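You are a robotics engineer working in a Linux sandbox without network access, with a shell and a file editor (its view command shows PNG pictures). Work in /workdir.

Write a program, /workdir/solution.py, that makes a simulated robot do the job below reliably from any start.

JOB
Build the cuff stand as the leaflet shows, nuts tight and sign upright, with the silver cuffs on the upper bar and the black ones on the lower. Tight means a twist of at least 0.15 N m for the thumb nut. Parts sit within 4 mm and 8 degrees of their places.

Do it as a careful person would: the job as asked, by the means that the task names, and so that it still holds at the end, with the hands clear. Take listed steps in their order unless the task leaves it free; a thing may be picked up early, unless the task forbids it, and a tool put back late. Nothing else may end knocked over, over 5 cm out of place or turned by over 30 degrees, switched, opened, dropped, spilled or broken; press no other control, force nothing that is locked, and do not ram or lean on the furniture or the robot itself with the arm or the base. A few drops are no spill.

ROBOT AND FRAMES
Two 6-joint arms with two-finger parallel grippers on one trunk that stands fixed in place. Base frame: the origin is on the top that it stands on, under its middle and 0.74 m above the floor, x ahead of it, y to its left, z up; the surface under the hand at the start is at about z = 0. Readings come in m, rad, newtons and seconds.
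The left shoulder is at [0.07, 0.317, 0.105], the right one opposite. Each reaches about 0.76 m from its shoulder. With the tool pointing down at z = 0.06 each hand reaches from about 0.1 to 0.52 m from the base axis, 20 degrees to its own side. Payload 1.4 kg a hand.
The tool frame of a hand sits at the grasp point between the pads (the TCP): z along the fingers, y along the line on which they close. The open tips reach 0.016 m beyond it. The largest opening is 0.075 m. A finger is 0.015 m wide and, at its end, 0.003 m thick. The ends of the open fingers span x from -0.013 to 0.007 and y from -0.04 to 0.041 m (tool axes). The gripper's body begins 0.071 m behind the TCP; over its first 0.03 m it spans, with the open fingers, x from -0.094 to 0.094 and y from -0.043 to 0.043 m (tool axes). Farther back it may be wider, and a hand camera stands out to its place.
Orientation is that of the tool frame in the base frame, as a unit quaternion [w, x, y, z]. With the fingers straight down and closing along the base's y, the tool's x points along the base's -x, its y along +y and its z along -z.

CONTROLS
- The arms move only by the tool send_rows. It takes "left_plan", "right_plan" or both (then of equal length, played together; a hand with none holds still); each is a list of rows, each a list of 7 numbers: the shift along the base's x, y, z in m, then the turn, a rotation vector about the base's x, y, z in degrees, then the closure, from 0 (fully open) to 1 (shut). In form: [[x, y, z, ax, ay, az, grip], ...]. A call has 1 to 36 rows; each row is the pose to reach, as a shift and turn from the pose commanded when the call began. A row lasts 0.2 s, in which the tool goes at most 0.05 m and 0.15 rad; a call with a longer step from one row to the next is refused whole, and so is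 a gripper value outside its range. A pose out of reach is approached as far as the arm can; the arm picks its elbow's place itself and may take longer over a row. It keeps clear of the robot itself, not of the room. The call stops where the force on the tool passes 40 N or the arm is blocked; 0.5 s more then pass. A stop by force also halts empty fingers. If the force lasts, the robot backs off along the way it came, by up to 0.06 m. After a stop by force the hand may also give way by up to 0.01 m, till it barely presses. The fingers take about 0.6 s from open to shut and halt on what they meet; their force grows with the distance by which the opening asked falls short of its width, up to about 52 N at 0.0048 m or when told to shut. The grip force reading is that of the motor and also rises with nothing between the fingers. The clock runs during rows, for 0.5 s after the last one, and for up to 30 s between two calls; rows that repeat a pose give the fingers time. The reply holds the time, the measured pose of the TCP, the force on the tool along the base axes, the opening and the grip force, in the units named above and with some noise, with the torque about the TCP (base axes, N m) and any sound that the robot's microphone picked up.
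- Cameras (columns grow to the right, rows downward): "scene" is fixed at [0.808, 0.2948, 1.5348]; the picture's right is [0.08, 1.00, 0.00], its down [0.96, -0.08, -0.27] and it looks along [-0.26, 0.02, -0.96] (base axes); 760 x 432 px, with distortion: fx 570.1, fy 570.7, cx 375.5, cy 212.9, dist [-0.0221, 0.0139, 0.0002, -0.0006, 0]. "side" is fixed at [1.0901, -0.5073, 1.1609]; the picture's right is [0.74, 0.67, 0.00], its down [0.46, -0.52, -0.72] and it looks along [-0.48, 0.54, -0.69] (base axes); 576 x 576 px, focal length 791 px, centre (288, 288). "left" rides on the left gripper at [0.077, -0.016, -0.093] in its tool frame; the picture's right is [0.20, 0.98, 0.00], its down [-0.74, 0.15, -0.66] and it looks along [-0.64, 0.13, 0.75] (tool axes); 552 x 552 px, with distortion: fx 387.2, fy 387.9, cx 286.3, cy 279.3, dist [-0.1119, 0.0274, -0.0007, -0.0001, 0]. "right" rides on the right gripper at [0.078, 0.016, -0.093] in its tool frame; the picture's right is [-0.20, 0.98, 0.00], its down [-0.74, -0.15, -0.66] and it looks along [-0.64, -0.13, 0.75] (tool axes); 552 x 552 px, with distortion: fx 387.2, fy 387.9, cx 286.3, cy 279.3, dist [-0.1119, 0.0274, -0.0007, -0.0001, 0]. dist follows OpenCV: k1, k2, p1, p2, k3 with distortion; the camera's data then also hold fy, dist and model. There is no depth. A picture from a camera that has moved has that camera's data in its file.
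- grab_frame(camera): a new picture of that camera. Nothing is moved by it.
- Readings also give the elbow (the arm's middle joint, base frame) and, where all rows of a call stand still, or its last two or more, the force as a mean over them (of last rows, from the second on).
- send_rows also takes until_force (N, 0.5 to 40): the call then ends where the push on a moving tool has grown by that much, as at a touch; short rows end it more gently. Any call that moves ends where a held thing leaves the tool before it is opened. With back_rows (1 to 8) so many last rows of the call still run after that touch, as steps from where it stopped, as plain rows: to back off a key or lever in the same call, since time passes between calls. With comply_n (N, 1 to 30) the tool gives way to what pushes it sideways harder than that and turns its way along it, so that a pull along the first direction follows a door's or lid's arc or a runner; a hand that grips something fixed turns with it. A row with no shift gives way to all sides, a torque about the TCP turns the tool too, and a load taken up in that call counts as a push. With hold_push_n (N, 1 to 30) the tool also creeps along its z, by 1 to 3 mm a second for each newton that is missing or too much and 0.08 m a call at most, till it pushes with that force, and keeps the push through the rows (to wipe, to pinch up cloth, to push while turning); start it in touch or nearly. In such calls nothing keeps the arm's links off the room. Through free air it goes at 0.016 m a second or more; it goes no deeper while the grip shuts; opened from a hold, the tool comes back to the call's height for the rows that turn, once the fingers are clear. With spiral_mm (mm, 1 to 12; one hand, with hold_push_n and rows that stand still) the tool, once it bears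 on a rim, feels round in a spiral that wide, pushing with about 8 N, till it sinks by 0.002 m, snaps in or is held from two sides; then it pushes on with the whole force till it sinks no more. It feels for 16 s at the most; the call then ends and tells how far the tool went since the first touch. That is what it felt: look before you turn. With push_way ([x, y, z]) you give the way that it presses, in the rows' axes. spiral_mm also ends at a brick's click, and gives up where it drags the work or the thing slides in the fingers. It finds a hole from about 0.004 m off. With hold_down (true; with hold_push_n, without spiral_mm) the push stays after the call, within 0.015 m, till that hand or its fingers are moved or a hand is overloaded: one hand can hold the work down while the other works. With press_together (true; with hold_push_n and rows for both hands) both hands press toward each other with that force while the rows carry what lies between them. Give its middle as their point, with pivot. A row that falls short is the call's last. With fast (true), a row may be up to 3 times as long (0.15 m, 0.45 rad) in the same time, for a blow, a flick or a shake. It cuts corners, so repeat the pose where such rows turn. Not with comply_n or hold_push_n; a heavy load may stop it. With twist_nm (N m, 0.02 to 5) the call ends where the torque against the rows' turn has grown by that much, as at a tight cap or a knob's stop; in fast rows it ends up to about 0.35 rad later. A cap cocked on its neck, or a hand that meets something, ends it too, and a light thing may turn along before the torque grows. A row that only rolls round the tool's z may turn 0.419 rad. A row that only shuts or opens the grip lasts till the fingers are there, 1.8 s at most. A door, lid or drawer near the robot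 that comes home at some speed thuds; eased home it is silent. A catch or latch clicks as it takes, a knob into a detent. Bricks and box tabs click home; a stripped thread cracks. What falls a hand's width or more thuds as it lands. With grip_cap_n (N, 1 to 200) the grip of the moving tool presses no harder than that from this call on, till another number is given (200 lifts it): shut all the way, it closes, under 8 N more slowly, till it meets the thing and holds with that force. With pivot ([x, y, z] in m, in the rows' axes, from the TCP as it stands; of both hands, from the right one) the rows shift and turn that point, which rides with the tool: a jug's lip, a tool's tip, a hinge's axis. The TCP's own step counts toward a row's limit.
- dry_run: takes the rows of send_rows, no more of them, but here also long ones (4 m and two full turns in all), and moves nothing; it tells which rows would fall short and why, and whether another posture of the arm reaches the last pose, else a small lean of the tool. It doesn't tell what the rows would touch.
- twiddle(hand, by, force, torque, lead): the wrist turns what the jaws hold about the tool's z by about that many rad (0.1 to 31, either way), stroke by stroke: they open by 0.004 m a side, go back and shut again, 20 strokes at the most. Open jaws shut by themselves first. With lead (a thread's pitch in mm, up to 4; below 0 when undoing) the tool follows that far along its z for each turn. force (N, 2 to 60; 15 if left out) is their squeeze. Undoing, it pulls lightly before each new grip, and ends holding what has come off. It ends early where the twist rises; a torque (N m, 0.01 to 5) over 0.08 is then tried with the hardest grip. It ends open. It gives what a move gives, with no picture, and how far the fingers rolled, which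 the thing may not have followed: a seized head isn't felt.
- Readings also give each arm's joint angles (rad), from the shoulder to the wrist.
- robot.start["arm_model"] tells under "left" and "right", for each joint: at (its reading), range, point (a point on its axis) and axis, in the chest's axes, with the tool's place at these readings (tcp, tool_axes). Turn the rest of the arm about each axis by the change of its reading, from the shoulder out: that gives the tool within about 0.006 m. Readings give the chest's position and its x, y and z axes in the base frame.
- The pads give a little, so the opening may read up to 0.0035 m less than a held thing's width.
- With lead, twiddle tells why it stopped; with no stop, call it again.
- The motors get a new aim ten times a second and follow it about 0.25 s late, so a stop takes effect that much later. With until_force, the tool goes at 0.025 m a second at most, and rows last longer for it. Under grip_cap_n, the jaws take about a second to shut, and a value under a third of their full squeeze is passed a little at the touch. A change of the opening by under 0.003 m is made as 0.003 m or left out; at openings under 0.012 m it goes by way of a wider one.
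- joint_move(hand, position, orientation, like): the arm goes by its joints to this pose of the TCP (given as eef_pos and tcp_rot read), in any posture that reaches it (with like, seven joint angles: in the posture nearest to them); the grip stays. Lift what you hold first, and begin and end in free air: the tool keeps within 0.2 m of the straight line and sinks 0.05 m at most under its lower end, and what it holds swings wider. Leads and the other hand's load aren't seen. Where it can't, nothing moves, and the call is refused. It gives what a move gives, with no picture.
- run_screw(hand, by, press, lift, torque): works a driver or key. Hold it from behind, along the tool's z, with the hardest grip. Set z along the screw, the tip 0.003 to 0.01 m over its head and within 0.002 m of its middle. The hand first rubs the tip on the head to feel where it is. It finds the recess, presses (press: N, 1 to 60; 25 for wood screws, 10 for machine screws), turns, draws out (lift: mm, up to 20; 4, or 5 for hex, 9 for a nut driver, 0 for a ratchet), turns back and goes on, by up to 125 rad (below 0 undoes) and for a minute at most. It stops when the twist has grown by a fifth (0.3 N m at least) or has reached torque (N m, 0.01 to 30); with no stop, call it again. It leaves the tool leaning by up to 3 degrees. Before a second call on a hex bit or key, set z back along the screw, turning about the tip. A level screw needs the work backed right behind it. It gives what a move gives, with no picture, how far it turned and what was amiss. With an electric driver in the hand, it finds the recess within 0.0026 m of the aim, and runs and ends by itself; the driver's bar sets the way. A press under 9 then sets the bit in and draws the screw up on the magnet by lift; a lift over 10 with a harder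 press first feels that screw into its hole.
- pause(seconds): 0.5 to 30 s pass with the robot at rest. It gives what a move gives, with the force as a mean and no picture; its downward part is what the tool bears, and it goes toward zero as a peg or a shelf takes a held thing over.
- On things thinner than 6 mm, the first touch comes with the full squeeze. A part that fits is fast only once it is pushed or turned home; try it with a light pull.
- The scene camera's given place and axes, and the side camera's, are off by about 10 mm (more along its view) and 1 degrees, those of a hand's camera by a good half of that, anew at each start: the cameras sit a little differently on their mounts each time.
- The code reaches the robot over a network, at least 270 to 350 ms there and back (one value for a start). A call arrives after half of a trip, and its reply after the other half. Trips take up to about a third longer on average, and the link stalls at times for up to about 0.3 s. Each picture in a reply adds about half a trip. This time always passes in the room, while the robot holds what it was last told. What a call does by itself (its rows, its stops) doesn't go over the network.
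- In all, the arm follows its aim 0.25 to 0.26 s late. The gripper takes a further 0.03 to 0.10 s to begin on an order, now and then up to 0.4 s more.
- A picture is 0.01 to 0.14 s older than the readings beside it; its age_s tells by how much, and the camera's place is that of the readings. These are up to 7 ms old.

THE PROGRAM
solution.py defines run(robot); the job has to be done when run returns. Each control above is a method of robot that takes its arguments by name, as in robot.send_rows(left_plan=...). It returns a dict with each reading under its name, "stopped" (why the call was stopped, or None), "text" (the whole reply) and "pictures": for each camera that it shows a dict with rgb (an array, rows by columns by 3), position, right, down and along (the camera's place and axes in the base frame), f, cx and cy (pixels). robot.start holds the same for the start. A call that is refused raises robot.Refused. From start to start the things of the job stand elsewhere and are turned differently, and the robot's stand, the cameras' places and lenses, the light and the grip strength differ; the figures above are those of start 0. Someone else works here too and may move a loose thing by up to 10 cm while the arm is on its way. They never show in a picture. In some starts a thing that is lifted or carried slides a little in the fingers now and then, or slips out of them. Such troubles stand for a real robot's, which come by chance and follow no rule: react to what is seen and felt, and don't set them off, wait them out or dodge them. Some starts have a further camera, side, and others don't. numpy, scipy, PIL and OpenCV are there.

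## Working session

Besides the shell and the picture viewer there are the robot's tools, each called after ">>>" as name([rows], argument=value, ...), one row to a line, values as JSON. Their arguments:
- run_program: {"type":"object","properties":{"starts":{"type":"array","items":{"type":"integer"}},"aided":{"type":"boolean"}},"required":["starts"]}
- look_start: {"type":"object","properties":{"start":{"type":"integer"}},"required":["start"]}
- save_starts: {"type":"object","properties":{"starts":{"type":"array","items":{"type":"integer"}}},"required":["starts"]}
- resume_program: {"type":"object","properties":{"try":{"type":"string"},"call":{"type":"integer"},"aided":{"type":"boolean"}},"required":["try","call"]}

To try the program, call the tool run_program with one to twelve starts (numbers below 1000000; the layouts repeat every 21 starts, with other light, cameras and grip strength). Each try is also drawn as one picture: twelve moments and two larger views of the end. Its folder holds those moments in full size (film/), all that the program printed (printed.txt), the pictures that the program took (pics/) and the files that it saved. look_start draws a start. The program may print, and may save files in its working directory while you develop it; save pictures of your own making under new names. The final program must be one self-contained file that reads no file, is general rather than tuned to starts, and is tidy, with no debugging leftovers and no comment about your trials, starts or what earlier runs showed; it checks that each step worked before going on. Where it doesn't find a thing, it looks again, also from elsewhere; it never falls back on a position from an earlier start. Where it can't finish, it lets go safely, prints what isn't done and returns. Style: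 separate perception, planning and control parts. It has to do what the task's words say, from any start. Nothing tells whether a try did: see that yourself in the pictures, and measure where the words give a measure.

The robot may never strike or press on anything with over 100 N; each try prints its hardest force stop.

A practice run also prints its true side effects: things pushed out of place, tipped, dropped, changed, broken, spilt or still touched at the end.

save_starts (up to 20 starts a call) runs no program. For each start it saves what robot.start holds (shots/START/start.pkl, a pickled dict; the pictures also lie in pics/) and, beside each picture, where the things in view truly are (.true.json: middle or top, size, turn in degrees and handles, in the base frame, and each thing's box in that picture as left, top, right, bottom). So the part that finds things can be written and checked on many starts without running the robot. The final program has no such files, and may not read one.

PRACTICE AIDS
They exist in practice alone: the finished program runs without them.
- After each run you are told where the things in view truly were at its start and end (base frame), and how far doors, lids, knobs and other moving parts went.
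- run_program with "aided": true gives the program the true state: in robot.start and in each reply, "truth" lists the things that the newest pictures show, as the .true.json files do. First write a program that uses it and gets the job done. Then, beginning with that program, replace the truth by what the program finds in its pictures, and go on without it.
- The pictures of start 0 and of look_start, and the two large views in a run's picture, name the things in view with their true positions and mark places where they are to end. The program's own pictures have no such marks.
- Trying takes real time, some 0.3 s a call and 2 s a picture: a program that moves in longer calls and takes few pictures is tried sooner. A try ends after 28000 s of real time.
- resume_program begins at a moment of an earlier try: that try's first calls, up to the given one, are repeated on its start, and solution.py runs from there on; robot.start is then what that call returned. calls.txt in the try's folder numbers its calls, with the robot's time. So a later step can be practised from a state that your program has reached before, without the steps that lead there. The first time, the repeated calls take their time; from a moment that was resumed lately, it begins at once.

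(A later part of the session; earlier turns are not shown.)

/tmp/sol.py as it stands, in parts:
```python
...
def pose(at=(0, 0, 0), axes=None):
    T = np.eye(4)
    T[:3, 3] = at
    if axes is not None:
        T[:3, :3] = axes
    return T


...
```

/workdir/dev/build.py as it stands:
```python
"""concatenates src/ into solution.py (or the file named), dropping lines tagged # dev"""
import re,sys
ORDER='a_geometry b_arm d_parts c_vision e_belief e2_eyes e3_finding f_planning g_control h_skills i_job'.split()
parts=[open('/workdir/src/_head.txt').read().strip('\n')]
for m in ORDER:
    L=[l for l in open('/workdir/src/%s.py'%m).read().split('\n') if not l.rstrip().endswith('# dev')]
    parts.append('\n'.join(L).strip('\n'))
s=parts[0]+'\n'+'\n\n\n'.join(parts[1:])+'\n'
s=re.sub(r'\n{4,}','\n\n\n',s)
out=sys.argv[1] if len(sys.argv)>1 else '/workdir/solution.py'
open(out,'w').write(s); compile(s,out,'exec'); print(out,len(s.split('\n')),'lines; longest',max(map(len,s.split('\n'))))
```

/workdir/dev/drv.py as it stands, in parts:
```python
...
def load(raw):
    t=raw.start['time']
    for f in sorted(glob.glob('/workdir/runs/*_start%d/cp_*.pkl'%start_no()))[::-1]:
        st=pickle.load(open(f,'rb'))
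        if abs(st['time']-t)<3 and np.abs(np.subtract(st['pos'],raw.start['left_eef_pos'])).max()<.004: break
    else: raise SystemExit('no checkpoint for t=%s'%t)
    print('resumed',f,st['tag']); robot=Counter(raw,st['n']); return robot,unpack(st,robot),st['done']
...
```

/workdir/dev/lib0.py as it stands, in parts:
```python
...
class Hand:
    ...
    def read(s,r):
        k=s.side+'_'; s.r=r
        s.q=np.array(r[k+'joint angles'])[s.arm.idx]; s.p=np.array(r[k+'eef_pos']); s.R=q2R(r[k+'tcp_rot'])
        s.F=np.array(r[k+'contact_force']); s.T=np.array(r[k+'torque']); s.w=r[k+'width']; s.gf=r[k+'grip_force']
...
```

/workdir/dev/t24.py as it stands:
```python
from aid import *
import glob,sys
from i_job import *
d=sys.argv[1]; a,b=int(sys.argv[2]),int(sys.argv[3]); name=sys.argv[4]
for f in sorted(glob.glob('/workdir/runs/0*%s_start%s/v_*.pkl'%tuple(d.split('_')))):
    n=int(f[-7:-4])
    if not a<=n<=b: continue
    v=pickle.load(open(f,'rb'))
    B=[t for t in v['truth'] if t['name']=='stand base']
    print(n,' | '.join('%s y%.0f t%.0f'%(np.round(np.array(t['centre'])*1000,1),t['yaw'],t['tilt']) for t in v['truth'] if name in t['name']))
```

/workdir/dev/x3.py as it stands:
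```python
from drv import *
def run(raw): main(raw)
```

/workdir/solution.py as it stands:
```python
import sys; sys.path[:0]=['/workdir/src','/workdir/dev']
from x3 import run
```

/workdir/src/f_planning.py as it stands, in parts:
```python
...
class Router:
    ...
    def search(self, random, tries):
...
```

>>> run_program(starts=[45,46,47,48,49,50,51,52,53,54,55,56], aided=true)

```text
start 45: the program ran to its end; ended at 1503 s after 618 calls; force stops 0; side effects: none; picture: runs/037_start45/film.png
truly, at the start (base frame, m): stand base middle [0.295, 0.35, 0.022], turned 90.0 degrees; short post middle [0.31, 0.579, 0.019], turned -75.0 degrees; velvet bar middle [0.212, 0.126, 0.032], turned 131.0 degrees; black polish cuff middle [0.457, 0.167, 0.04], turned -151.0 degrees; black polish cuff middle [0.505, 0.332, 0.04], turned -174.0 degrees; tall post middle [0.24, 0.621, 0.019], turned -18.0 degrees; velvet bar middle [0.45, -0.019, 0.032], turned -161.0 degrees; silver cuff middle [0.449, 0.523, 0.04], turned -10.0 degrees; silver cuff middle [0.479, 0.681, 0.04], turned 133.0 degrees; cream sign middle [0.45, 0.42, 0.037], turned 90.0 degrees; thumb nut middle [0.341, 0.101, 0.015], turned -57.0 degrees; thumb nut middle [0.399, 0.247, 0.015], turned 89.0 degrees; green work board middle [0.355, 0.35, 0.005], turned 90.0 degrees; sign holder middle [0.45, 0.42, 0.016], turned 90.0 degrees; boxed cuff middle [0.235, -0.345, 0.034], turned 180.0 degrees; boxed cuff middle [0.235, -0.44, 0.034], turned 180.0 degrees
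truly, at the end (base frame, m): stand base middle [0.316, 0.36, 0.022], turned -39.0 degrees; short post middle [0.303, 0.343, 0.084], turned -39.0 degrees; velvet bar middle [0.35, 0.4, 0.203], turned -38.0 degrees; black polish cuff middle [0.258, 0.374, 0.113], turned 145.0 degrees; black polish cuff middle [0.351, 0.31, 0.113], turned 145.0 degrees; tall post middle [0.349, 0.4, 0.126], turned -40.0 degrees; velvet bar middle [0.303, 0.343, 0.118], turned 145.0 degrees; silver cuff middle [0.395, 0.365, 0.198], turned -38.0 degrees; silver cuff middle [0.307, 0.433, 0.198], turned 142.0 degrees; cream sign middle [0.278, 0.311, 0.048], turned -39.0 degrees; thumb nut middle [0.303, 0.343, 0.147], turned -4.0 degrees; thumb nut middle [0.349, 0.4, 0.232], turned 95.0 degrees; boxed cuff middle [0.235, -0.345, 0.034], turned 180.0 degrees; boxed cuff middle [0.235, -0.44, 0.034], turned 180.0 degrees
DONE troubles 2 False

start 46: the program ran to its end; ended at 1613 s after 686 calls; force stops 0; side effects: none; picture: runs/037_start46/film.png
truly, at the start (base frame, m): stand base middle [0.247, 0.471, 0.022], turned 90.0 degrees; short post middle [0.262, 0.7, 0.019], turned -72.0 degrees; velvet bar middle [0.199, 0.238, 0.032], turned 74.0 degrees; black polish cuff middle [0.368, 0.223, 0.04], turned 65.0 degrees; black polish cuff middle [0.405, 0.136, 0.04], turned 126.0 degrees; tall post middle [0.192, 0.742, 0.019], turned -16.0 degrees; velvet bar middle [0.293, 0.201, 0.032], turned 90.0 degrees; silver cuff middle [0.404, 0.348, 0.04], turned 42.0 degrees; silver cuff middle [0.29, 0.818, 0.04], turned -157.0 degrees; cream sign middle [0.402, 0.542, 0.037], turned 90.0 degrees; thumb nut middle [0.435, 0.487, 0.015], turned -91.0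 degrees; thumb nut middle [0.451, 0.731, 0.015], turned -87.0 degrees; cuff stand leaflet middle [-0.039, 0.736, 0.133], turned 79.0 degrees; boxed cuff middle [0.185, -0.34, 0.034], turned 180.0 degrees; boxed cuff middle [0.185, -0.245, 0.034], turned 180.0 degrees; green work board middle [0.307, 0.471, 0.005], turned 90.0 degrees
truly, at the end (base frame, m): stand base middle [0.269, 0.445, 0.022], turned -18.0 degrees; short post middle [0.262, 0.424, 0.084], turned -17.0 degrees; velvet bar middle [0.262, 0.424, 0.118], turned -18.0 degrees; black polish cuff middle [0.209, 0.441, 0.113], turned 161.0 degrees; black polish cuff middle [0.315, 0.406, 0.113], turned 162.0 degrees; tall post middle [0.285, 0.494, 0.126], turned -19.0 degrees; velvet bar middle [0.285, 0.494, 0.203], turned 162.0 degrees; silver cuff middle [0.232, 0.512, 0.198], turned -18.0 degrees; silver cuff middle [0.339, 0.477, 0.198], turned 162.0 degrees; cream sign middle [0.249, 0.384, 0.047], turned -18.0 degrees; thumb nut middle [0.285, 0.494, 0.232], turned -100.0 degrees; thumb nut middle [0.262, 0.424, 0.147], turned 78.0 degrees; boxed cuff middle [0.185, -0.34, 0.034], turned 180.0 degrees; boxed cuff middle [0.185, -0.245, 0.034], turned 180.0 degrees
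DONE troubles 3 True

start 47: the program ran to its end; ended at 1409 s after 608 calls; force stops 0; side effects: none; picture: runs/037_start47/film.png
truly, at the start (base frame, m): stand base middle [0.243, 0.305, 0.022], turned 177.0 degrees; short post middle [0.31, 0.579, 0.019], turned -57.0 degrees; velvet bar middle [0.25, 0.08, 0.032], turned 90.0 degrees; black polish cuff middle [0.425, 0.192, 0.04], turned 36.0 degrees; black polish cuff middle [0.446, -0.039, 0.04], turned 165.0 degrees; tall post middle [0.24, 0.621, 0.019], turned -4.0 degrees; velvet bar middle [0.347, -0.007, 0.032], turned -101.0 degrees; silver cuff middle [0.378, 0.517, 0.04], turned 125.0 degrees; silver cuff middle [0.546, 0.396, 0.036], turned 169.0 degrees; cream sign middle [0.45, 0.42, 0.037], turned 90.0 degrees; thumb nut middle [0.338, 0.439, 0.015], turned -105.0 degrees; thumb nut middle [0.519, 0.564, 0.015], turned -57.0 degrees; cuff stand leaflet middle [0.014, 0.653, 0.133], turned 87.0 degrees; boxed cuff middle [0.235, -0.345, 0.034], turned 180.0 degrees; boxed cuff middle [0.235, -0.44, 0.034], turned 180.0 degrees; green work board middle [0.355, 0.35, 0.005], turned 90.0 degrees
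truly, at the end (base frame, m): stand base middle [0.346, 0.316, 0.022], turned -146.0 degrees; short post middle [0.333, 0.334, 0.084], turned -57.0 degrees; velvet bar middle [0.333, 0.334, 0.118], turned -147.0 degrees; black polish cuff middle [0.381, 0.365, 0.113], turned 32.0 degrees; black polish cuff middle [0.286, 0.304, 0.113], turned -147.0 degrees; tall post middle [0.375, 0.273, 0.126], turned 32.0 degrees; velvet bar middle [0.375, 0.273, 0.203], turned 32.0 degrees; silver cuff middle [0.422, 0.303, 0.198], turned 32.0 degrees; silver cuff middle [0.329, 0.245, 0.198], turned -148.0 degrees; cream sign middle [0.311, 0.369, 0.048], turned 34.0 degrees; thumb nut middle [0.333, 0.334, 0.147], turned -51.0 degrees; thumb nut middle [0.375, 0.273, 0.232], turned 175.0 degrees; boxed cuff middle [0.235, -0.345, 0.034], turned 180.0 degrees; boxed cuff middle [0.235, -0.44, 0.034], turned 180.0 degrees
DONE troubles 0 True

start 48: the program ran to its end; ended at 1466 s after 632 calls; force stops 0; side effects: none; picture: runs/037_start48/film.png
truly, at the start (base frame, m): stand base middle [0.302, 0.299, 0.022], turned 90.0 degrees; short post middle [0.317, 0.528, 0.019], turned -75.0 degrees; velvet bar middle [0.174, 0.049, 0.028], turned 95.0 degrees; black polish cuff middle [0.503, 0.12, 0.04], turned -110.0 degrees; black polish cuff middle [0.492, -0.028, 0.04], turned -156.0 degrees; tall post middle [0.248, 0.57, 0.019], turned -16.0 degrees; velvet bar middle [0.364, -0.074, 0.032], turned 101.0 degrees; silver cuff middle [0.44, 0.446, 0.04], turned -88.0 degrees; silver cuff middle [0.409, 0.623, 0.04], turned -51.0 degrees; cream sign middle [0.457, 0.369, 0.037], turned 90.0 degrees; thumb nut middle [0.482, 0.056, 0.015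], turned -101.0 degrees; thumb nut middle [0.438, 0.063, 0.015], turned 94.0 degrees; cuff stand leaflet middle [0.035, 0.686, 0.133], turned 97.0 degrees; boxed cuff middle [0.235, -0.345, 0.034], turned 180.0 degrees; boxed cuff middle [0.235, -0.44, 0.034], turned 180.0 degrees; sign holder middle [0.457, 0.369, 0.016], turned 90.0 degrees
truly, at the end (base frame, m): stand base middle [0.357, 0.223, 0.022], turned -54.0 degrees; short post middle [0.339, 0.21, 0.084], turned 37.0 degrees; velvet bar middle [0.399, 0.253, 0.203], turned 127.0 degrees; black polish cuff middle [0.307, 0.257, 0.113], turned -54.0 degrees; black polish cuff middle [0.371, 0.165, 0.113], turned 125.0 degrees; tall post middle [0.399, 0.254, 0.126], turned -54.0 degrees; velvet bar middle [0.339, 0.21, 0.118], turned 125.0 degrees; silver cuff middle [0.366, 0.297, 0.198], turned 127.0 degrees; silver cuff middle [0.433, 0.209, 0.198], turned -53.0 degrees; cream sign middle [0.307, 0.186, 0.048], turned -54.0 degrees; thumb nut middle [0.339, 0.21, 0.147], turned -90.0 degrees; thumb nut middle [0.399, 0.254, 0.232], turned 15.0 degrees; boxed cuff middle [0.235, -0.345, 0.034], turned 180.0 degrees; boxed cuff middle [0.235, -0.44, 0.034], turned 180.0 degrees; sign holder middle [0.457, 0.369, 0.016], turned 90.0 degrees
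DONE troubles 0 True

start 49: the program ran to its end; ended at 1341 s after 566 calls; force stops 0; side effects: none; picture: runs/037_start49/film.png
truly, at the start (base frame, m): stand base middle [0.256, 0.388, 0.022], turned -77.0 degrees; short post middle [0.26, 0.629, 0.019], turned -73.0 degrees; velvet bar middle [0.174, 0.138, 0.032], turned -94.0 degrees; black polish cuff middle [0.366, 0.172, 0.04], turned 23.0 degrees; black polish cuff middle [0.389, -0.006, 0.04], turned 153.0 degrees; tall post middle [0.19, 0.671, 0.019], turned -15.0 degrees; velvet bar middle [0.29, 0.13, 0.032], turned 90.0 degrees; silver cuff middle [0.469, 0.607, 0.04], turned 21.0 degrees; silver cuff middle [0.366, 0.669, 0.04], turned 99.0 degrees; cream sign middle [0.4, 0.47, 0.037], turned 90.0 degrees; thumb nut middle [0.484, 0.301, 0.011], turned -5.0 degrees; thumb nut middle [0.3, 0.558, 0.015], turned 23.0 degrees; cuff stand leaflet middle [-0.009, 0.648, 0.133], turned 87.0 degrees; boxed cuff middle [0.185, -0.295, 0.034], turned 180.0 degrees; green work board middle [0.305, 0.4, 0.005], turned 90.0 degrees; boxed cuff middle [0.185, -0.39, 0.034], turned 180.0 degrees
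truly, at the end (base frame, m): stand base middle [0.342, 0.347, 0.022], turned -31.0 degrees; short post middle [0.33, 0.328, 0.084], turned -30.0 degrees; velvet bar middle [0.368, 0.392, 0.203], turned -33.0 degrees; black polish cuff middle [0.285, 0.357, 0.113], turned -32.0 degrees; black polish cuff middle [0.379, 0.298, 0.113], turned 148.0 degrees; tall post middle [0.368, 0.392, 0.126], turned -32.0 degrees; velvet bar middle [0.33, 0.328, 0.118], turned 148.0 degrees; silver cuff middle [0.416, 0.362, 0.198], turned -33.0 degrees; silver cuff middle [0.321, 0.422, 0.198], turned -32.0 degrees; cream sign middle [0.308, 0.292, 0.047], turned -31.0 degrees; thumb nut middle [0.33, 0.328, 0.147], turned 78.0 degrees; thumb nut middle [0.368, 0.392, 0.232], turned 86.0 degrees; boxed cuff middle [0.185, -0.295, 0.034], turned 180.0 degrees; boxed cuff middle [0.185, -0.39, 0.034], turned 180.0 degrees
DONE troubles 1 True

start 50: the program ran to its end; ended at 1223 s after 520 calls; force stops 0; side effects: none; picture: runs/037_start50/film.png
truly, at the start (base frame, m): stand base middle [0.271, 0.291, 0.022], turned -178.0 degrees; short post middle [0.31, 0.579, 0.019], turned -67.0 degrees; velvet bar middle [0.25, 0.08, 0.032], turned 90.0 degrees; black polish cuff middle [0.537, 0.175, 0.038], turned -135.0 degrees; black polish cuff middle [0.478, 0.008, 0.04], turned -45.0 degrees; tall post middle [0.24, 0.621, 0.019], turned -8.0 degrees; velvet bar middle [0.34, 0.08, 0.032], turned 90.0 degrees; silver cuff middle [0.41, 0.553, 0.04], turned 19.0 degrees; silver cuff middle [0.404, 0.676, 0.04], turned 88.0 degrees; cream sign middle [0.45, 0.42, 0.037], turned 90.0 degrees; thumb nut middle [0.509, 0.422, 0.015], turned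 -47.0 degrees; thumb nut middle [0.511, 0.524, 0.015], turned -102.0 degrees; cuff stand leaflet middle [0.023, 0.632, 0.133], turned 92.0 degrees; boxed cuff middle [0.235, -0.345, 0.034], turned 180.0 degrees; boxed cuff middle [0.235, -0.44, 0.034], turned 180.0 degrees; green work board middle [0.355, 0.35, 0.005], turned 90.0 degrees
truly, at the end (base frame, m): stand base middle [0.306, 0.382, 0.022], turned -113.0 degrees; short post middle [0.286, 0.391, 0.084], turned 67.0 degrees; velvet bar middle [0.354, 0.361, 0.203], turned -116.0 degrees; black polish cuff middle [0.265, 0.339, 0.113], turned -112.0 degrees; black polish cuff middle [0.308, 0.444, 0.113], turned 68.0 degrees; tall post middle [0.354, 0.361, 0.126], turned 67.0 degrees; velvet bar middle [0.286, 0.391, 0.118], turned -113.0 degrees; silver cuff middle [0.378, 0.412, 0.198], turned 65.0 degrees; silver cuff middle [0.33, 0.311, 0.198], turned 64.0 degrees; cream sign middle [0.248, 0.406, 0.048], turned 67.0 degrees; thumb nut middle [0.286, 0.391, 0.147], turned -80.0 degrees; thumb nut middle [0.354, 0.361, 0.232], turned 144.0 degrees; boxed cuff middle [0.235, -0.345, 0.034], turned 180.0 degrees; boxed cuff middle [0.235, -0.44, 0.034], turned 180.0 degrees
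DONE troubles 0 True

start 51: the program ran to its end; ended at 1445 s after 608 calls; force stops 0; side effects: none; picture: runs/037_start51/film.png
truly, at the start (base frame, m): stand base middle [0.296, 0.358, 0.022], turned 90.0 degrees; short post middle [0.31, 0.586, 0.019], turned -71.0 degrees; velvet bar middle [0.164, 0.127, 0.027], turned 93.0 degrees; black polish cuff middle [0.504, 0.212, 0.04], turned 173.0 degrees; black polish cuff middle [0.41, 0.031, 0.04], turned 165.0 degrees; tall post middle [0.24, 0.629, 0.019], turned -18.0 degrees; velvet bar middle [0.343, 0.088, 0.032], turned 90.0 degrees; silver cuff middle [0.418, 0.584, 0.04], turned -121.0 degrees; silver cuff middle [0.306, 0.739, 0.04], turned 162.0 degrees; cream sign middle [0.451, 0.429, 0.037], turned 90.0 degrees; thumb nut middle [0.534, 0.089, 0.012], turned 60.0 degrees; thumb nut middle [0.413, 0.237, 0.015], turned 150.0 degrees; green work board middle [0.356, 0.358, 0.005], turned 90.0 degrees; sign holder middle [0.451, 0.429, 0.016], turned 90.0 degrees; boxed cuff middle [0.235, -0.345, 0.034], turned 180.0 degrees; boxed cuff middle [0.235, -0.44, 0.034], turned 180.0 degrees
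truly, at the end (base frame, m): stand base middle [0.314, 0.352, 0.022], turned -24.0 degrees; short post middle [0.305, 0.332, 0.084], turned 67.0 degrees; velvet bar middle [0.335, 0.399, 0.203], turned -26.0 degrees; black polish cuff middle [0.358, 0.309, 0.113], turned 157.0 degrees; black polish cuff middle [0.254, 0.354, 0.113], turned 157.0 degrees; velvet bar middle [0.305, 0.332, 0.118], turned 156.0 degrees; silver cuff middle [0.386, 0.375, 0.198], turned 154.0 degrees; silver cuff middle [0.285, 0.424, 0.198], turned 154.0 degrees; cream sign middle [0.288, 0.293, 0.047], turned -24.0 degrees; thumb nut middle [0.335, 0.399, 0.232], turned 120.0 degrees; thumb nut middle [0.305, 0.332, 0.147], turned 17.0 degrees; boxed cuff middle [0.235, -0.345, 0.034], turned 180.0 degrees; boxed cuff middle [0.235, -0.44, 0.034], turned 180.0 degrees
DONE troubles 4 True

start 52: the program ran to its end; ended at 616 s after 292 calls; force stops 0; side effects: none; picture: runs/037_start52/film.png
truly, at the start (base frame, m): stand base middle [0.249, 0.336, 0.022], turned 90.0 degrees; short post middle [0.266, 0.564, 0.019], turned -71.0 degrees; velvet bar middle [0.203, 0.066, 0.032], turned 90.0 degrees; black polish cuff middle [0.412, 0.152, 0.04], turned -179.0 degrees; black polish cuff middle [0.294, 0.188, 0.04], turned -78.0 degrees; tall post middle [0.196, 0.607, 0.019], turned -15.0 degrees; velvet bar middle [0.276, -0.021, 0.032], turned 97.0 degrees; silver cuff middle [0.407, 0.613, 0.04], turned -89.0 degrees; silver cuff middle [0.439, 0.726, 0.04], turned 50.0 degrees; cream sign middle [0.405, 0.405, 0.037], turned 90.0 degrees; thumb nut middle [0.392, 0.074, 0.015], turned -179.0 degrees; thumb nut middle [0.302, 0.483, 0.015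], turned -17.0 degrees; sign holder middle [0.405, 0.405, 0.016], turned 90.0 degrees; green work board middle [0.309, 0.335, 0.005], turned 90.0 degrees; boxed cuff middle [0.185, -0.345, 0.034], turned 180.0 degrees; boxed cuff middle [0.185, -0.44, 0.034], turned 180.0 degrees
truly, at the end (base frame, m): stand base middle [0.249, 0.336, 0.022], turned 90.0 degrees; short post middle [0.266, 0.564, 0.019], turned -71.0 degrees; velvet bar middle [0.203, 0.066, 0.032], turned 90.0 degrees; black polish cuff middle [0.412, 0.152, 0.04], turned -179.0 degrees; black polish cuff middle [0.294, 0.188, 0.04], turned -78.0 degrees; tall post middle [0.196, 0.607, 0.019], turned -15.0 degrees; velvet bar middle [0.276, -0.021, 0.032], turned 97.0 degrees; silver cuff middle [0.407, 0.613, 0.04], turned -89.0 degrees; silver cuff middle [0.439, 0.726, 0.04], turned 50.0 degrees; cream sign middle [0.405, 0.405, 0.037], turned 90.0 degrees; thumb nut middle [0.392, 0.074, 0.015], turned -179.0 degrees; thumb nut middle [0.302, 0.483, 0.015], turned -17.0 degrees; boxed cuff middle [0.185, -0.345, 0.034], turned 180.0 degrees; boxed cuff middle [0.185, -0.44, 0.034], turned 180.0 degrees
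FAILED at finding the parts troubles 6 False

start 53: the program ran to its end; ended at 1390 s after 640 calls; force stops 0; side effects: none; picture: runs/037_start53/film.png
truly, at the start (base frame, m): stand base middle [0.306, 0.435, 0.022], turned -1.0 degrees; short post middle [0.31, 0.629, 0.019], turned -74.0 degrees; velvet bar middle [0.195, 0.142, 0.032], turned 103.0 degrees; black polish cuff middle [0.516, 0.181, 0.04], turned 106.0 degrees; black polish cuff middle [0.43, -0.001, 0.04], turned 0.0 degrees; tall post middle [0.24, 0.671, 0.019], turned -22.0 degrees; velvet bar middle [0.346, 0.205, 0.032], turned 87.0 degrees; silver cuff middle [0.467, 0.567, 0.04], turned 149.0 degrees; silver cuff middle [0.421, 0.783, 0.04], turned 60.0 degrees; cream sign middle [0.45, 0.47, 0.037], turned 90.0 degrees; thumb nut middle [0.437, 0.216, 0.015], turned 147.0 degrees; thumb nut middle [0.404, 0.263, 0.015], turned 22.0 degrees; green work board middle [0.355, 0.4, 0.005], turned 90.0 degrees; boxed cuff middle [0.235, -0.295, 0.034], turned 180.0 degrees; boxed cuff middle [0.235, -0.39, 0.034], turned 180.0 degrees; sign holder middle [0.45, 0.47, 0.016], turned 90.0 degrees
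truly, at the end (base frame, m): stand base middle [0.306, 0.435, 0.022], turned -1.0 degrees; short post middle [0.305, 0.413, 0.084], turned 87.0 degrees; velvet bar middle [0.307, 0.487, 0.203], turned -178.0 degrees; black polish cuff middle [0.361, 0.41, 0.113], turned 176.0 degrees; black polish cuff middle [0.25, 0.417, 0.113], turned -4.0 degrees; tall post middle [0.307, 0.487, 0.126], turned -2.0 degrees; velvet bar middle [0.305, 0.413, 0.118], turned 176.0 degrees; silver cuff middle [0.365, 0.489, 0.198], turned -178.0 degrees; silver cuff middle [0.252, 0.488, 0.195], turned -178.0 degrees; cream sign middle [0.305, 0.371, 0.047], turned -1.0 degrees; thumb nut middle [0.305, 0.413, 0.147], turned 145.0 degrees; thumb nut middle [0.307, 0.487, 0.232], turned -9.0 degrees; boxed cuff middle [0.235, -0.295, 0.034], turned 180.0 degrees; boxed cuff middle [0.235, -0.39, 0.034], turned 180.0 degrees
DONE troubles 3 False

start 54: the program ran to its end; ended at 1364 s after 574 calls; force stops 0; side effects: none; picture: runs/037_start54/film.png
truly, at the start (base frame, m): stand base middle [0.295, 0.333, 0.022], turned 90.0 degrees; short post middle [0.31, 0.562, 0.019], turned -72.0 degrees; velvet bar middle [0.25, 0.063, 0.032], turned 90.0 degrees; black polish cuff middle [0.504, 0.179, 0.04], turned -127.0 degrees; black polish cuff middle [0.548, 0.053, 0.036], turned 11.0 degrees; tall post middle [0.24, 0.604, 0.019], turned -19.0 degrees; velvet bar middle [0.34, 0.063, 0.032], turned 90.0 degrees; silver cuff middle [0.508, 0.496, 0.04], turned -100.0 degrees; silver cuff middle [0.406, 0.611, 0.04], turned -108.0 degrees; cream sign middle [0.45, 0.403, 0.037], turned 90.0 degrees; thumb nut middle [0.362, 0.459, 0.015],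 turned -6.0 degrees; thumb nut middle [0.359, 0.54, 0.015], turned -20.0 degrees; cuff stand leaflet middle [0.07, 0.645, 0.133], turned 90.0 degrees; boxed cuff middle [0.235, -0.345, 0.034], turned 180.0 degrees; boxed cuff middle [0.235, -0.44, 0.034], turned 180.0 degrees; green work board middle [0.355, 0.333, 0.005], turned 90.0 degrees
truly, at the end (base frame, m): stand base middle [0.338, 0.319, 0.022], turned -38.0 degrees; short post middle [0.325, 0.302, 0.084], turned 51.0 degrees; velvet bar middle [0.37, 0.36, 0.203], turned 140.0 degrees; black polish cuff middle [0.37, 0.267, 0.113], turned -38.0 degrees; black polish cuff middle [0.282, 0.336, 0.113], turned -38.0 degrees; tall post middle [0.37, 0.361, 0.126], turned -40.0 degrees; velvet bar middle [0.325, 0.302, 0.118], turned 142.0 degrees; silver cuff middle [0.328, 0.396, 0.198], turned -40.0 degrees; silver cuff middle [0.414, 0.324, 0.198], turned 140.0 degrees; cream sign middle [0.299, 0.27, 0.048], turned -38.0 degrees; thumb nut middle [0.37, 0.361, 0.232], turned 71.0 degrees; thumb nut middle [0.325, 0.302, 0.147], turned 36.0 degrees; boxed cuff middle [0.235, -0.345, 0.034], turned 180.0 degrees; boxed cuff middle [0.235, -0.44, 0.034], turned 180.0 degrees
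DONE troubles 0 True

start 55: the program ran to its end; ended at 1376 s after 626 calls; force stops 0; side effects: none; picture: runs/037_start55/film.png
truly, at the start (base frame, m): stand base middle [0.348, 0.412, 0.022], turned 91.0 degrees; short post middle [0.361, 0.64, 0.019], turned -73.0 degrees; velvet bar middle [0.336, 0.086, 0.032], turned 90.0 degrees; black polish cuff middle [0.524, 0.191, 0.04], turned -94.0 degrees; black polish cuff middle [0.535, 0.094, 0.04], turned -34.0 degrees; tall post middle [0.29, 0.682, 0.019], turned -15.0 degrees; velvet bar middle [0.396, 0.142, 0.032], turned 91.0 degrees; silver cuff middle [0.423, 0.725, 0.04], turned 158.0 degrees; silver cuff middle [0.473, 0.822, 0.04], turned 37.0 degrees; cream sign middle [0.502, 0.483, 0.037], turned 91.0 degrees; thumb nut middle [0.557, 0.272, 0.015], turned 175.0 degrees; thumb nut middle [0.462, 0.282, 0.015], turned 133.0 degrees; boxed cuff middle [0.285, -0.295, 0.034], turned 180.0 degrees; green work board middle [0.408, 0.412, 0.005], turned 91.0 degrees; boxed cuff middle [0.285, -0.39, 0.034], turned 180.0 degrees; sign holder middle [0.502, 0.483, 0.016], turned 91.0 degrees
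truly, at the end (base frame, m): stand base middle [0.362, 0.397, 0.022], turned -23.0 degrees; short post middle [0.353, 0.377, 0.084], turned 67.0 degrees; velvet bar middle [0.353, 0.377, 0.118], turned 156.0 degrees; black polish cuff middle [0.303, 0.399, 0.113], turned -24.0 degrees; black polish cuff middle [0.406, 0.353, 0.113], turned -24.0 degrees; tall post middle [0.382, 0.445, 0.126], turned -22.0 degrees; velvet bar middle [0.382, 0.445, 0.203], turned 160.0 degrees; silver cuff middle [0.436, 0.425, 0.198], turned 160.0 degrees; silver cuff middle [0.329, 0.464, 0.198], turned -20.0 degrees; cream sign middle [0.338, 0.339, 0.048], turned -23.0 degrees; thumb nut middle [0.382, 0.445, 0.232], turned -126.0 degrees; thumb nut middle [0.353, 0.377, 0.147], turned 109.0 degrees; boxed cuff middle [0.285, -0.295, 0.034], turned 180.0 degrees; boxed cuff middle [0.285, -0.39, 0.034], turned 180.0 degrees
DONE troubles 0 False

start 56: the program ran to its end; ended at 1468 s after 635 calls; force stops 0; side effects: none; picture: runs/037_start56/film.png
truly, at the start (base frame, m): stand base middle [0.349, 0.398, 0.022], turned 90.0 degrees; short post middle [0.363, 0.627, 0.019], turned -74.0 degrees; velvet bar middle [0.197, 0.164, 0.027], turned 64.0 degrees; black polish cuff middle [0.525, 0.372, 0.04], turned -14.0 degrees; black polish cuff middle [0.483, 0.121, 0.04], turned 128.0 degrees; tall post middle [0.293, 0.669, 0.019], turned -21.0 degrees; velvet bar middle [0.395, 0.128, 0.032], turned 90.0 degrees; silver cuff middle [0.559, 0.626, 0.04], turned 45.0 degrees; silver cuff middle [0.405, 0.775, 0.04], turned -13.0 degrees; cream sign middle [0.504, 0.469, 0.037], turned 90.0 degrees; thumb nut middle [0.517, 0.02, 0.015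], turned -177.0 degrees; thumb nut middle [0.572, 0.212, 0.015], turned 148.0 degrees; boxed cuff middle [0.285, -0.295, 0.034], turned 180.0 degrees; green work board middle [0.409, 0.398, 0.005], turned 90.0 degrees; boxed cuff middle [0.285, -0.39, 0.034], turned 180.0 degrees; sign holder middle [0.504, 0.469, 0.016], turned 90.0 degrees
truly, at the end (base frame, m): stand base middle [0.354, 0.389, 0.022], turned -27.0 degrees; short post middle [0.344, 0.37, 0.084], turned 62.0 degrees; velvet bar middle [0.377, 0.435, 0.203], turned 151.0 degrees; black polish cuff middle [0.294, 0.398, 0.113], turned -30.0 degrees; black polish cuff middle [0.394, 0.342, 0.113], turned 150.0 degrees; tall post middle [0.377, 0.436, 0.126], turned -28.0 degrees; velvet bar middle [0.344, 0.37, 0.118], turned 151.0 degrees; silver cuff middle [0.329, 0.463, 0.198], turned -29.0 degrees; silver cuff middle [0.426, 0.408, 0.198], turned 151.0 degrees; cream sign middle [0.326, 0.333, 0.048], turned -27.0 degrees; thumb nut middle [0.377, 0.436, 0.232], turned 171.0 degrees; thumb nut middle [0.344, 0.37, 0.147], turned 122.0 degrees; boxed cuff middle [0.285, -0.295, 0.034], turned 180.0 degrees; boxed cuff middle [0.285, -0.39, 0.034], turned 180.0 degrees
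DONE troubles 1 True
```

```bash
cd /workdir
cp -r src old/src_037; for s in 45 46 47 48 49 50 51 52 53 54 55 56; do echo "$s $(grep '^END' runs/037_start$s/log.txt | cut -c5-330)"; grep "^a_geometry.Trouble" runs/037_start$s/log.txt | cut -c20-110 | sort | uniq -c; done
```

```text
45 DONE False sign(1.3 1.2 0.0|0 3) lbar(0.6 0.8 -0.0|4 0) ubar(1.3 0.5 0.0|1 0) lnut(0.6 0.8 -0.1|0 0) unut(0.5 -0.1 -0.1|0 0) S(2.2 1.7 0.0|1 0) S(3.1 -0.9 0.0|1 0) !B(2.7 5.4 0.0|4 4) !B(2.1 -3.4 0.0|4 6)
      1  the arm was stopped (stopped in row 5 (left hand): the held thing left the tool; the comma
      1  the silver cuff seems to have been moved
46 DONE True sign(-0.2 -1.0 -1.0|0 5) lbar(-0.2 0.1 -0.0|0 0) ubar(0.1 -0.4 0.0|0 0) lnut(-0.2 0.1 -0.1|0 0) unut(0.1 -0.4 -0.1|0 0) S(0.7 0.1 0.0|0 1) S(0.1 0.3 0.0|0 1) B(-0.2 -0.7 0.0|0 1) B(0.2 -0.1 0.0|-1 0)
      1  the arm was stopped (stopped in row 6 (left hand): the held thing left the tool; the comma
      1  the arm was stopped (stopped in row 7 (left hand): the held thing left the tool; the comma
      1  the arm was stopped (stopped in row 8 (left hand): the held thing left the tool; the comma
47 DONE True sign(-0.6 -0.3 0.0|0 0) lbar(0.7 0.0 -0.0|-1 0) ubar(0.0 -0.1 -0.0|-2 0) lnut(0.7 0.0 -0.1|0 0) unut(0.0 -0.1 -0.1|0 0) S(-2.2 -2.6 -0.0|-2 0) S(0.3 1.3 -0.0|-2 1) B(0.5 -1.4 -0.0|-1 2) B(-0.4 1.1 -0.0|-2 0)
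48 DONE True sign(0.5 1.0 0.0|0 0) lbar(-0.1 -0.0 -0.0|-1 0) ubar(0.4 -0.3 -0.0|1 0) lnut(-0.1 -0.0 -0.1|0 0) unut(-0.4 0.3 -0.1|0 0) S(-0.0 1.3 -0.0|1 1) S(1.4 -1.2 -0.0|1 1) B(-0.8 -0.6 0.0|-1 1) B(-0.9 1.7 0.0|0 3)
49 DONE True sign(-0.8 -1.5 -1.0|0 5) lbar(-0.5 -0.3 -0.0|-1 0) ubar(-0.9 0.0 0.0|-2 0) lnut(-0.5 -0.3 -0.1|0 0) unut(-0.9 0.0 -0.1|0 0) S(-0.3 -1.0 0.0|-2 1) S(-0.6 1.5 0.0|-1 1) B(1.0 -0.7 0.0|-1 0) B(2.0 1.4 0.0|-1 0)
      1  the arm was stopped (stopped in row 9 (left hand): the held thing left the tool; the comma
50 DONE True sign(0.6 0.4 -0.0|0 0) lbar(-0.5 0.3 -0.0|0 0) ubar(0.6 0.4 -0.0|-3 0) lnut(-0.5 0.3 -0.1|0 0) unut(0.6 0.4 -0.1|0 0) S(-0.0 -2.1 -0.0|-3 2) S(0.3 2.6 -0.0|-2 0) B(-0.4 1.3 -0.0|1 1) B(-1.9 -0.2 -0.0|1 6)
51 DONE True sign(0.2 -1.3 -1.0|0 5) lbar(-0.1 0.3 -0.0|0 0) ubar(0.1 -0.5 0.0|-2 0) lnut(-0.1 0.3 -0.1|0 0) unut(0.1 -0.5 -0.1|0 0) S(0.4 -1.7 0.0|-2 1) S(0.2 2.0 0.0|-2 1) B(1.7 0.8 0.0|1 4) B(0.4 -0.4 0.0|1 3)
      1  the fingers did not close on the nut
      1  the nut is not where it was
      1  the nut seems to have been moved
      1  there is no free way for the arm
52 FAILED at finding the parts False !sign(69.0 -92.8 -11.0|0 0) !lbar(-270.0 68.2 -86.0|0 0) !ubar(-270.0 -6.0 -171.0|0 0) !lnut(147.0 -30.8 -132.1|0 0) !unut(147.0 -104.9 -217.1|0 0) !S(221.0 -209.9 -158.0|1 0) !S(333.0 -209.9 -158.0|1 0) !B(-204.0 -22.8 -73.0|12 0) !B(-92.0 -22.8 -73.0|12 0)
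      6  a sign's holder is nowhere to be found
53 DONE False sign(0.1 -0.8 -1.0|0 5) lbar(-0.6 0.2 -0.0|-3 0) ubar(0.1 0.1 0.0|3 0) lnut(-0.6 0.2 -0.1|0 0) unut(0.1 0.1 -0.1|0 0) S(2.0 3.1 0.0|3 3) !S(1.1 0.1 -3.0|3 158) B(-0.6 -1.8 0.0|-3 4) B(0.3 3.2 0.0|-3 5)
      1  the arm was stopped (stopped in row 24 (left hand): the held thing left the tool; the comm
      1  the arm was stopped (stopped in row 9 (left hand): the held thing left the tool; the comma
      1  the silver cuff does not show in the fingers
54 DONE True sign(-0.6 0.6 0.0|0 0) lbar(0.2 0.8 -0.0|0 0) ubar(-0.0 0.1 0.0|-2 0) lnut(0.2 0.8 -0.1|0 0) unut(-0.6 0.8 -0.1|0 0) S(0.8 -1.2 0.0|-2 1) S(0.7 2.6 0.0|-2 2) B(1.2 0.9 0.0|0 4) B(1.4 1.1 0.0|0 4)
55 DONE False sign(0.6 0.4 0.0|0 0) lbar(-0.5 0.3 -0.0|-1 0) ubar(-0.3 0.0 0.0|3 0) lnut(-0.5 0.3 -0.1|0 0) unut(-0.3 0.0 -0.1|0 0) S(1.2 2.7 0.0|3 1) !S(-0.6 -3.2 0.0|3 16) B(1.7 -1.1 0.0|-1 5) B(0.9 1.0 0.0|-1 2)
56 DONE True sign(0.5 0.6 0.0|0 0) lbar(-0.3 0.7 -0.0|-2 0) ubar(-0.4 -0.5 0.0|-2 0) lnut(-0.3 0.7 -0.1|0 0) unut(-0.8 0.4 -0.1|0 0) S(-0.5 -2.3 0.0|-2 0) S(0.1 2.6 0.0|-2 1) B(1.0 -1.5 0.0|-3 4) B(-1.5 3.0 0.0|-3 0)
      1  the arm was stopped (stopped in row 3 (left hand): the held thing left the tool; the comma
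```

```bash
cd /workdir && cat > dev/drops.py <<'E'
"""lists slip-outs: what, in which step, and the truth before/after"""
import sys,glob,pickle,re,numpy as np
for d in sorted(sum((glob.glob('/workdir/runs/%s*'%a) for a in sys.argv[1:]),[])):
    try: L=open(d+'/log.txt').read().split('\n')
    except: continue
    step=''; pic=None
    for i,l in enumerate(L):
        if l.startswith('==== STEP'): step=l[10:]
        if l.startswith('    PIC'): pic=int(l.split()[1])
        if 'left the tool' in l and l.startswith('     >'):
            nxt=[int(x.split()[1]) for x in L[i:] if x.startswith('    PIC')][:3]
            def tr(n):
                try: return pickle.load(open(d+'/v_%03d.pkl'%n,'rb'))['truth']
                except: return []
            a=tr(pic); ch=[]
            for n in nxt:
                b=tr(n); ch=[t for t in b if not any(u['name']==t['name'] and np.abs(np.subtract(u['centre'],t['centre'])).max()<.003 for u in a) and any(u['name']==t['name'] for u in a) and 'leaflet' not in t['name'] and 'boxed' not in t['name']]
                if ch: break
            was=[u for u in a if any(u['name']==t['name'] for t in ch) and not any(u['name']==t['name'] and np.abs(np.subtract(u['centre'],t['centre'])).max()<.003 for t in b)]
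            f=lambda t:'%s %s t%d'%(t['name'][:11],np.round(np.array(t['centre'])*1000).astype(int),t['tilt'])
            print(d[-11:],step,'pic',pic,re.search(r'> (\d+) rows t ([\d.]+)',l).groups(),re.search(r'row \d+',l).group(),'|',*map(f,was),'->',*map(f,ch), 'THUD' if 'thud' in l else '')
E
python3 dev/drops.py 034 035 036 037
```

```text
/034_start6 making room pic 48 ('20', '151.4') row 20 | black polis [487 158  72] t0 -> black polis [353 509  42] t105 
035_start24 tall post pic 160 ('5', '378.6') row 5 | -> 
035_start34 tall post pic 125 ('4', '307.0') row 4 | tall post [341 597  54] t91 -> tall post [340 596  19] t90 
036_start43 making room pic 66 ('5', '189.7') row 5 | silver cuff [526 774  40] t0 -> silver cuff [517 777  40] t0 
036_start43 lower nut pic 308 ('5', '652.3') row 5 | thumb nut [303 173  15] t0 -> thumb nut [302 169  15] t0 
037_start45 lower bar pic 192 ('5', '473.8') row 5 | -> 
037_start46 placing the base pic 30 ('7', '110.9') row 6 | stand base [247 471  22] t0 -> stand base [244 470  22] t0 
037_start46 tall post pic 175 ('29', '422.0') row 7 | tall post [268 630  52] t90 -> tall post [290 650  19] t90 THUD
037_start46 lower nut pic 300 ('28', '676.6') row 8 | thumb nut [353 656  46] t0 -> thumb nut [365 587  15] t0 THUD
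037_start49 upper bar pic 213 ('35', '464.9') row 9 | velvet bar [173 137  66] t0 -> velvet bar [267 -44  30] t10 
037_start53 upper bar pic 183 ('21', '382.5') row 9 | velvet bar [196 141  65] t0 -> velvet bar [357 -23  32] t5 THUD
037_start53 second silver cuff pic 512 ('31', '1147.9') row 24 | silver cuff [422 785  73] t0 -> silver cuff [378 311  39] t167 THUD
037_start56 upper nut pic 431 ('3', '1116.7') row 3 | velvet bar [371 431 203] t2 tall post [374 433 126] t2 thumb nut [370 431 232] t2 -> velvet bar [377 435 203] t0 tall post [377 436 126] t0 thumb nut [377 436 232] t0 
```

```bash
cd /workdir && cat > dev/st.sh <<'E'
#!/bin/bash
# dev/st.sh run_start "step name" : that step's log, compact
f=$(ls -d /workdir/runs/0*${1%_*}_start${1#*_})/log.txt
awk -v p="==== STEP $2" '$0==p{on=1;next} /^==== STEP/{on=0} on' $f | grep -v "^  File\|^    [a-z~(]\|see fingers\|^Traceback\|^a_geo\|^      *[~^]" | sed -E 's/ +/ /g; s/None share/sh/; s/share/sh/; s/; the commanded pose.*//; s/trail //; s/\[ /[/g; s/ \]/]/g' | cut -c1-${W:-150}
E
chmod +x dev/st.sh; grep -n "CHECKPOINT" runs/037_start55/log.txt | cut -d' ' -f3- | tail -7; cd dev; python3 t24.py 37_55 470 560 silver
```

```text
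lower nut call 307 t 728.2 cpu 157
upper nut call 414 t 1009.0 cpu 177
first silver cuff call 443 t 1058.0 cpu 186
second silver cuff call 502 t 1165.3 cpu 211
first black cuff call 544 t 1231.2 cpu 225
second black cuff call 586 t 1304.5 cpu 246
last check call 624 t 1371.2 cpu 264
472 [437. 423. 197.] y158 t1 | [238. 505. 203.] y-21 t6
475 [437. 423. 197.] y158 t1 | [253. 497. 203.] y-23 t6
477 [437. 423. 197.] y158 t1 | [295. 481. 202.] y-23 t6
482 [435. 424. 198.] y158 t1 | [334. 466. 198.] y-22 t8
486 [433. 425. 199.] y158 t1 | [332. 468. 198.] y-22 t8
490 [431. 428. 200.] y159 t2 | [330. 469. 197.] y-22 t9
494 [430. 430. 200.] y159 t3 | [329. 470. 197.] y-22 t9
498 [428. 433. 201.] y160 t4 | [327. 472. 196.] y-21 t10
501 [436. 425. 198.] y160 t1 | [333. 462. 198.] y-21 t13
505 [436. 425. 198.] y160 t1 | [333. 461. 198.] y-21 t15
511 [436. 425. 198.] y160 t1 | [334. 463. 198.] y-21 t12
514 [436. 425. 198.] y160 t1 | [333. 462. 198.] y-21 t13
516 [436. 425. 198.] y160 t1 | [334. 463. 198.] y-21 t12
519 [436. 425. 198.] y160 t1 | [333. 462. 198.] y-21 t14
524 [436. 425. 198.] y160 t1 | [333. 462. 198.] y-21 t14
528 [436. 425. 198.] y160 t1 | [333. 461. 198.] y-21 t15
532 [436. 425. 198.] y160 t1 | [333. 462. 198.] y-21 t14
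536 [436. 425. 198.] y160 t1 | [333. 462. 198.] y-21 t13
540 [436. 425. 198.] y160 t1 | [334. 463. 198.] y-21 t12
543 [436. 425. 198.] y160 t1 | [334. 463. 198.] y-21 t12
547 [436. 425. 198.] y160 t1 | [333. 462. 198.] y-21 t14
553 [436. 425. 198.] y160 t1 | [333. 461. 198.] y-21 t15
556 [436. 425. 198.] y160 t1 | [334. 463. 198.] y-21 t12
559 [436. 425. 198.] y160 t1 | [334. 463. 198.] y-21 t12
```

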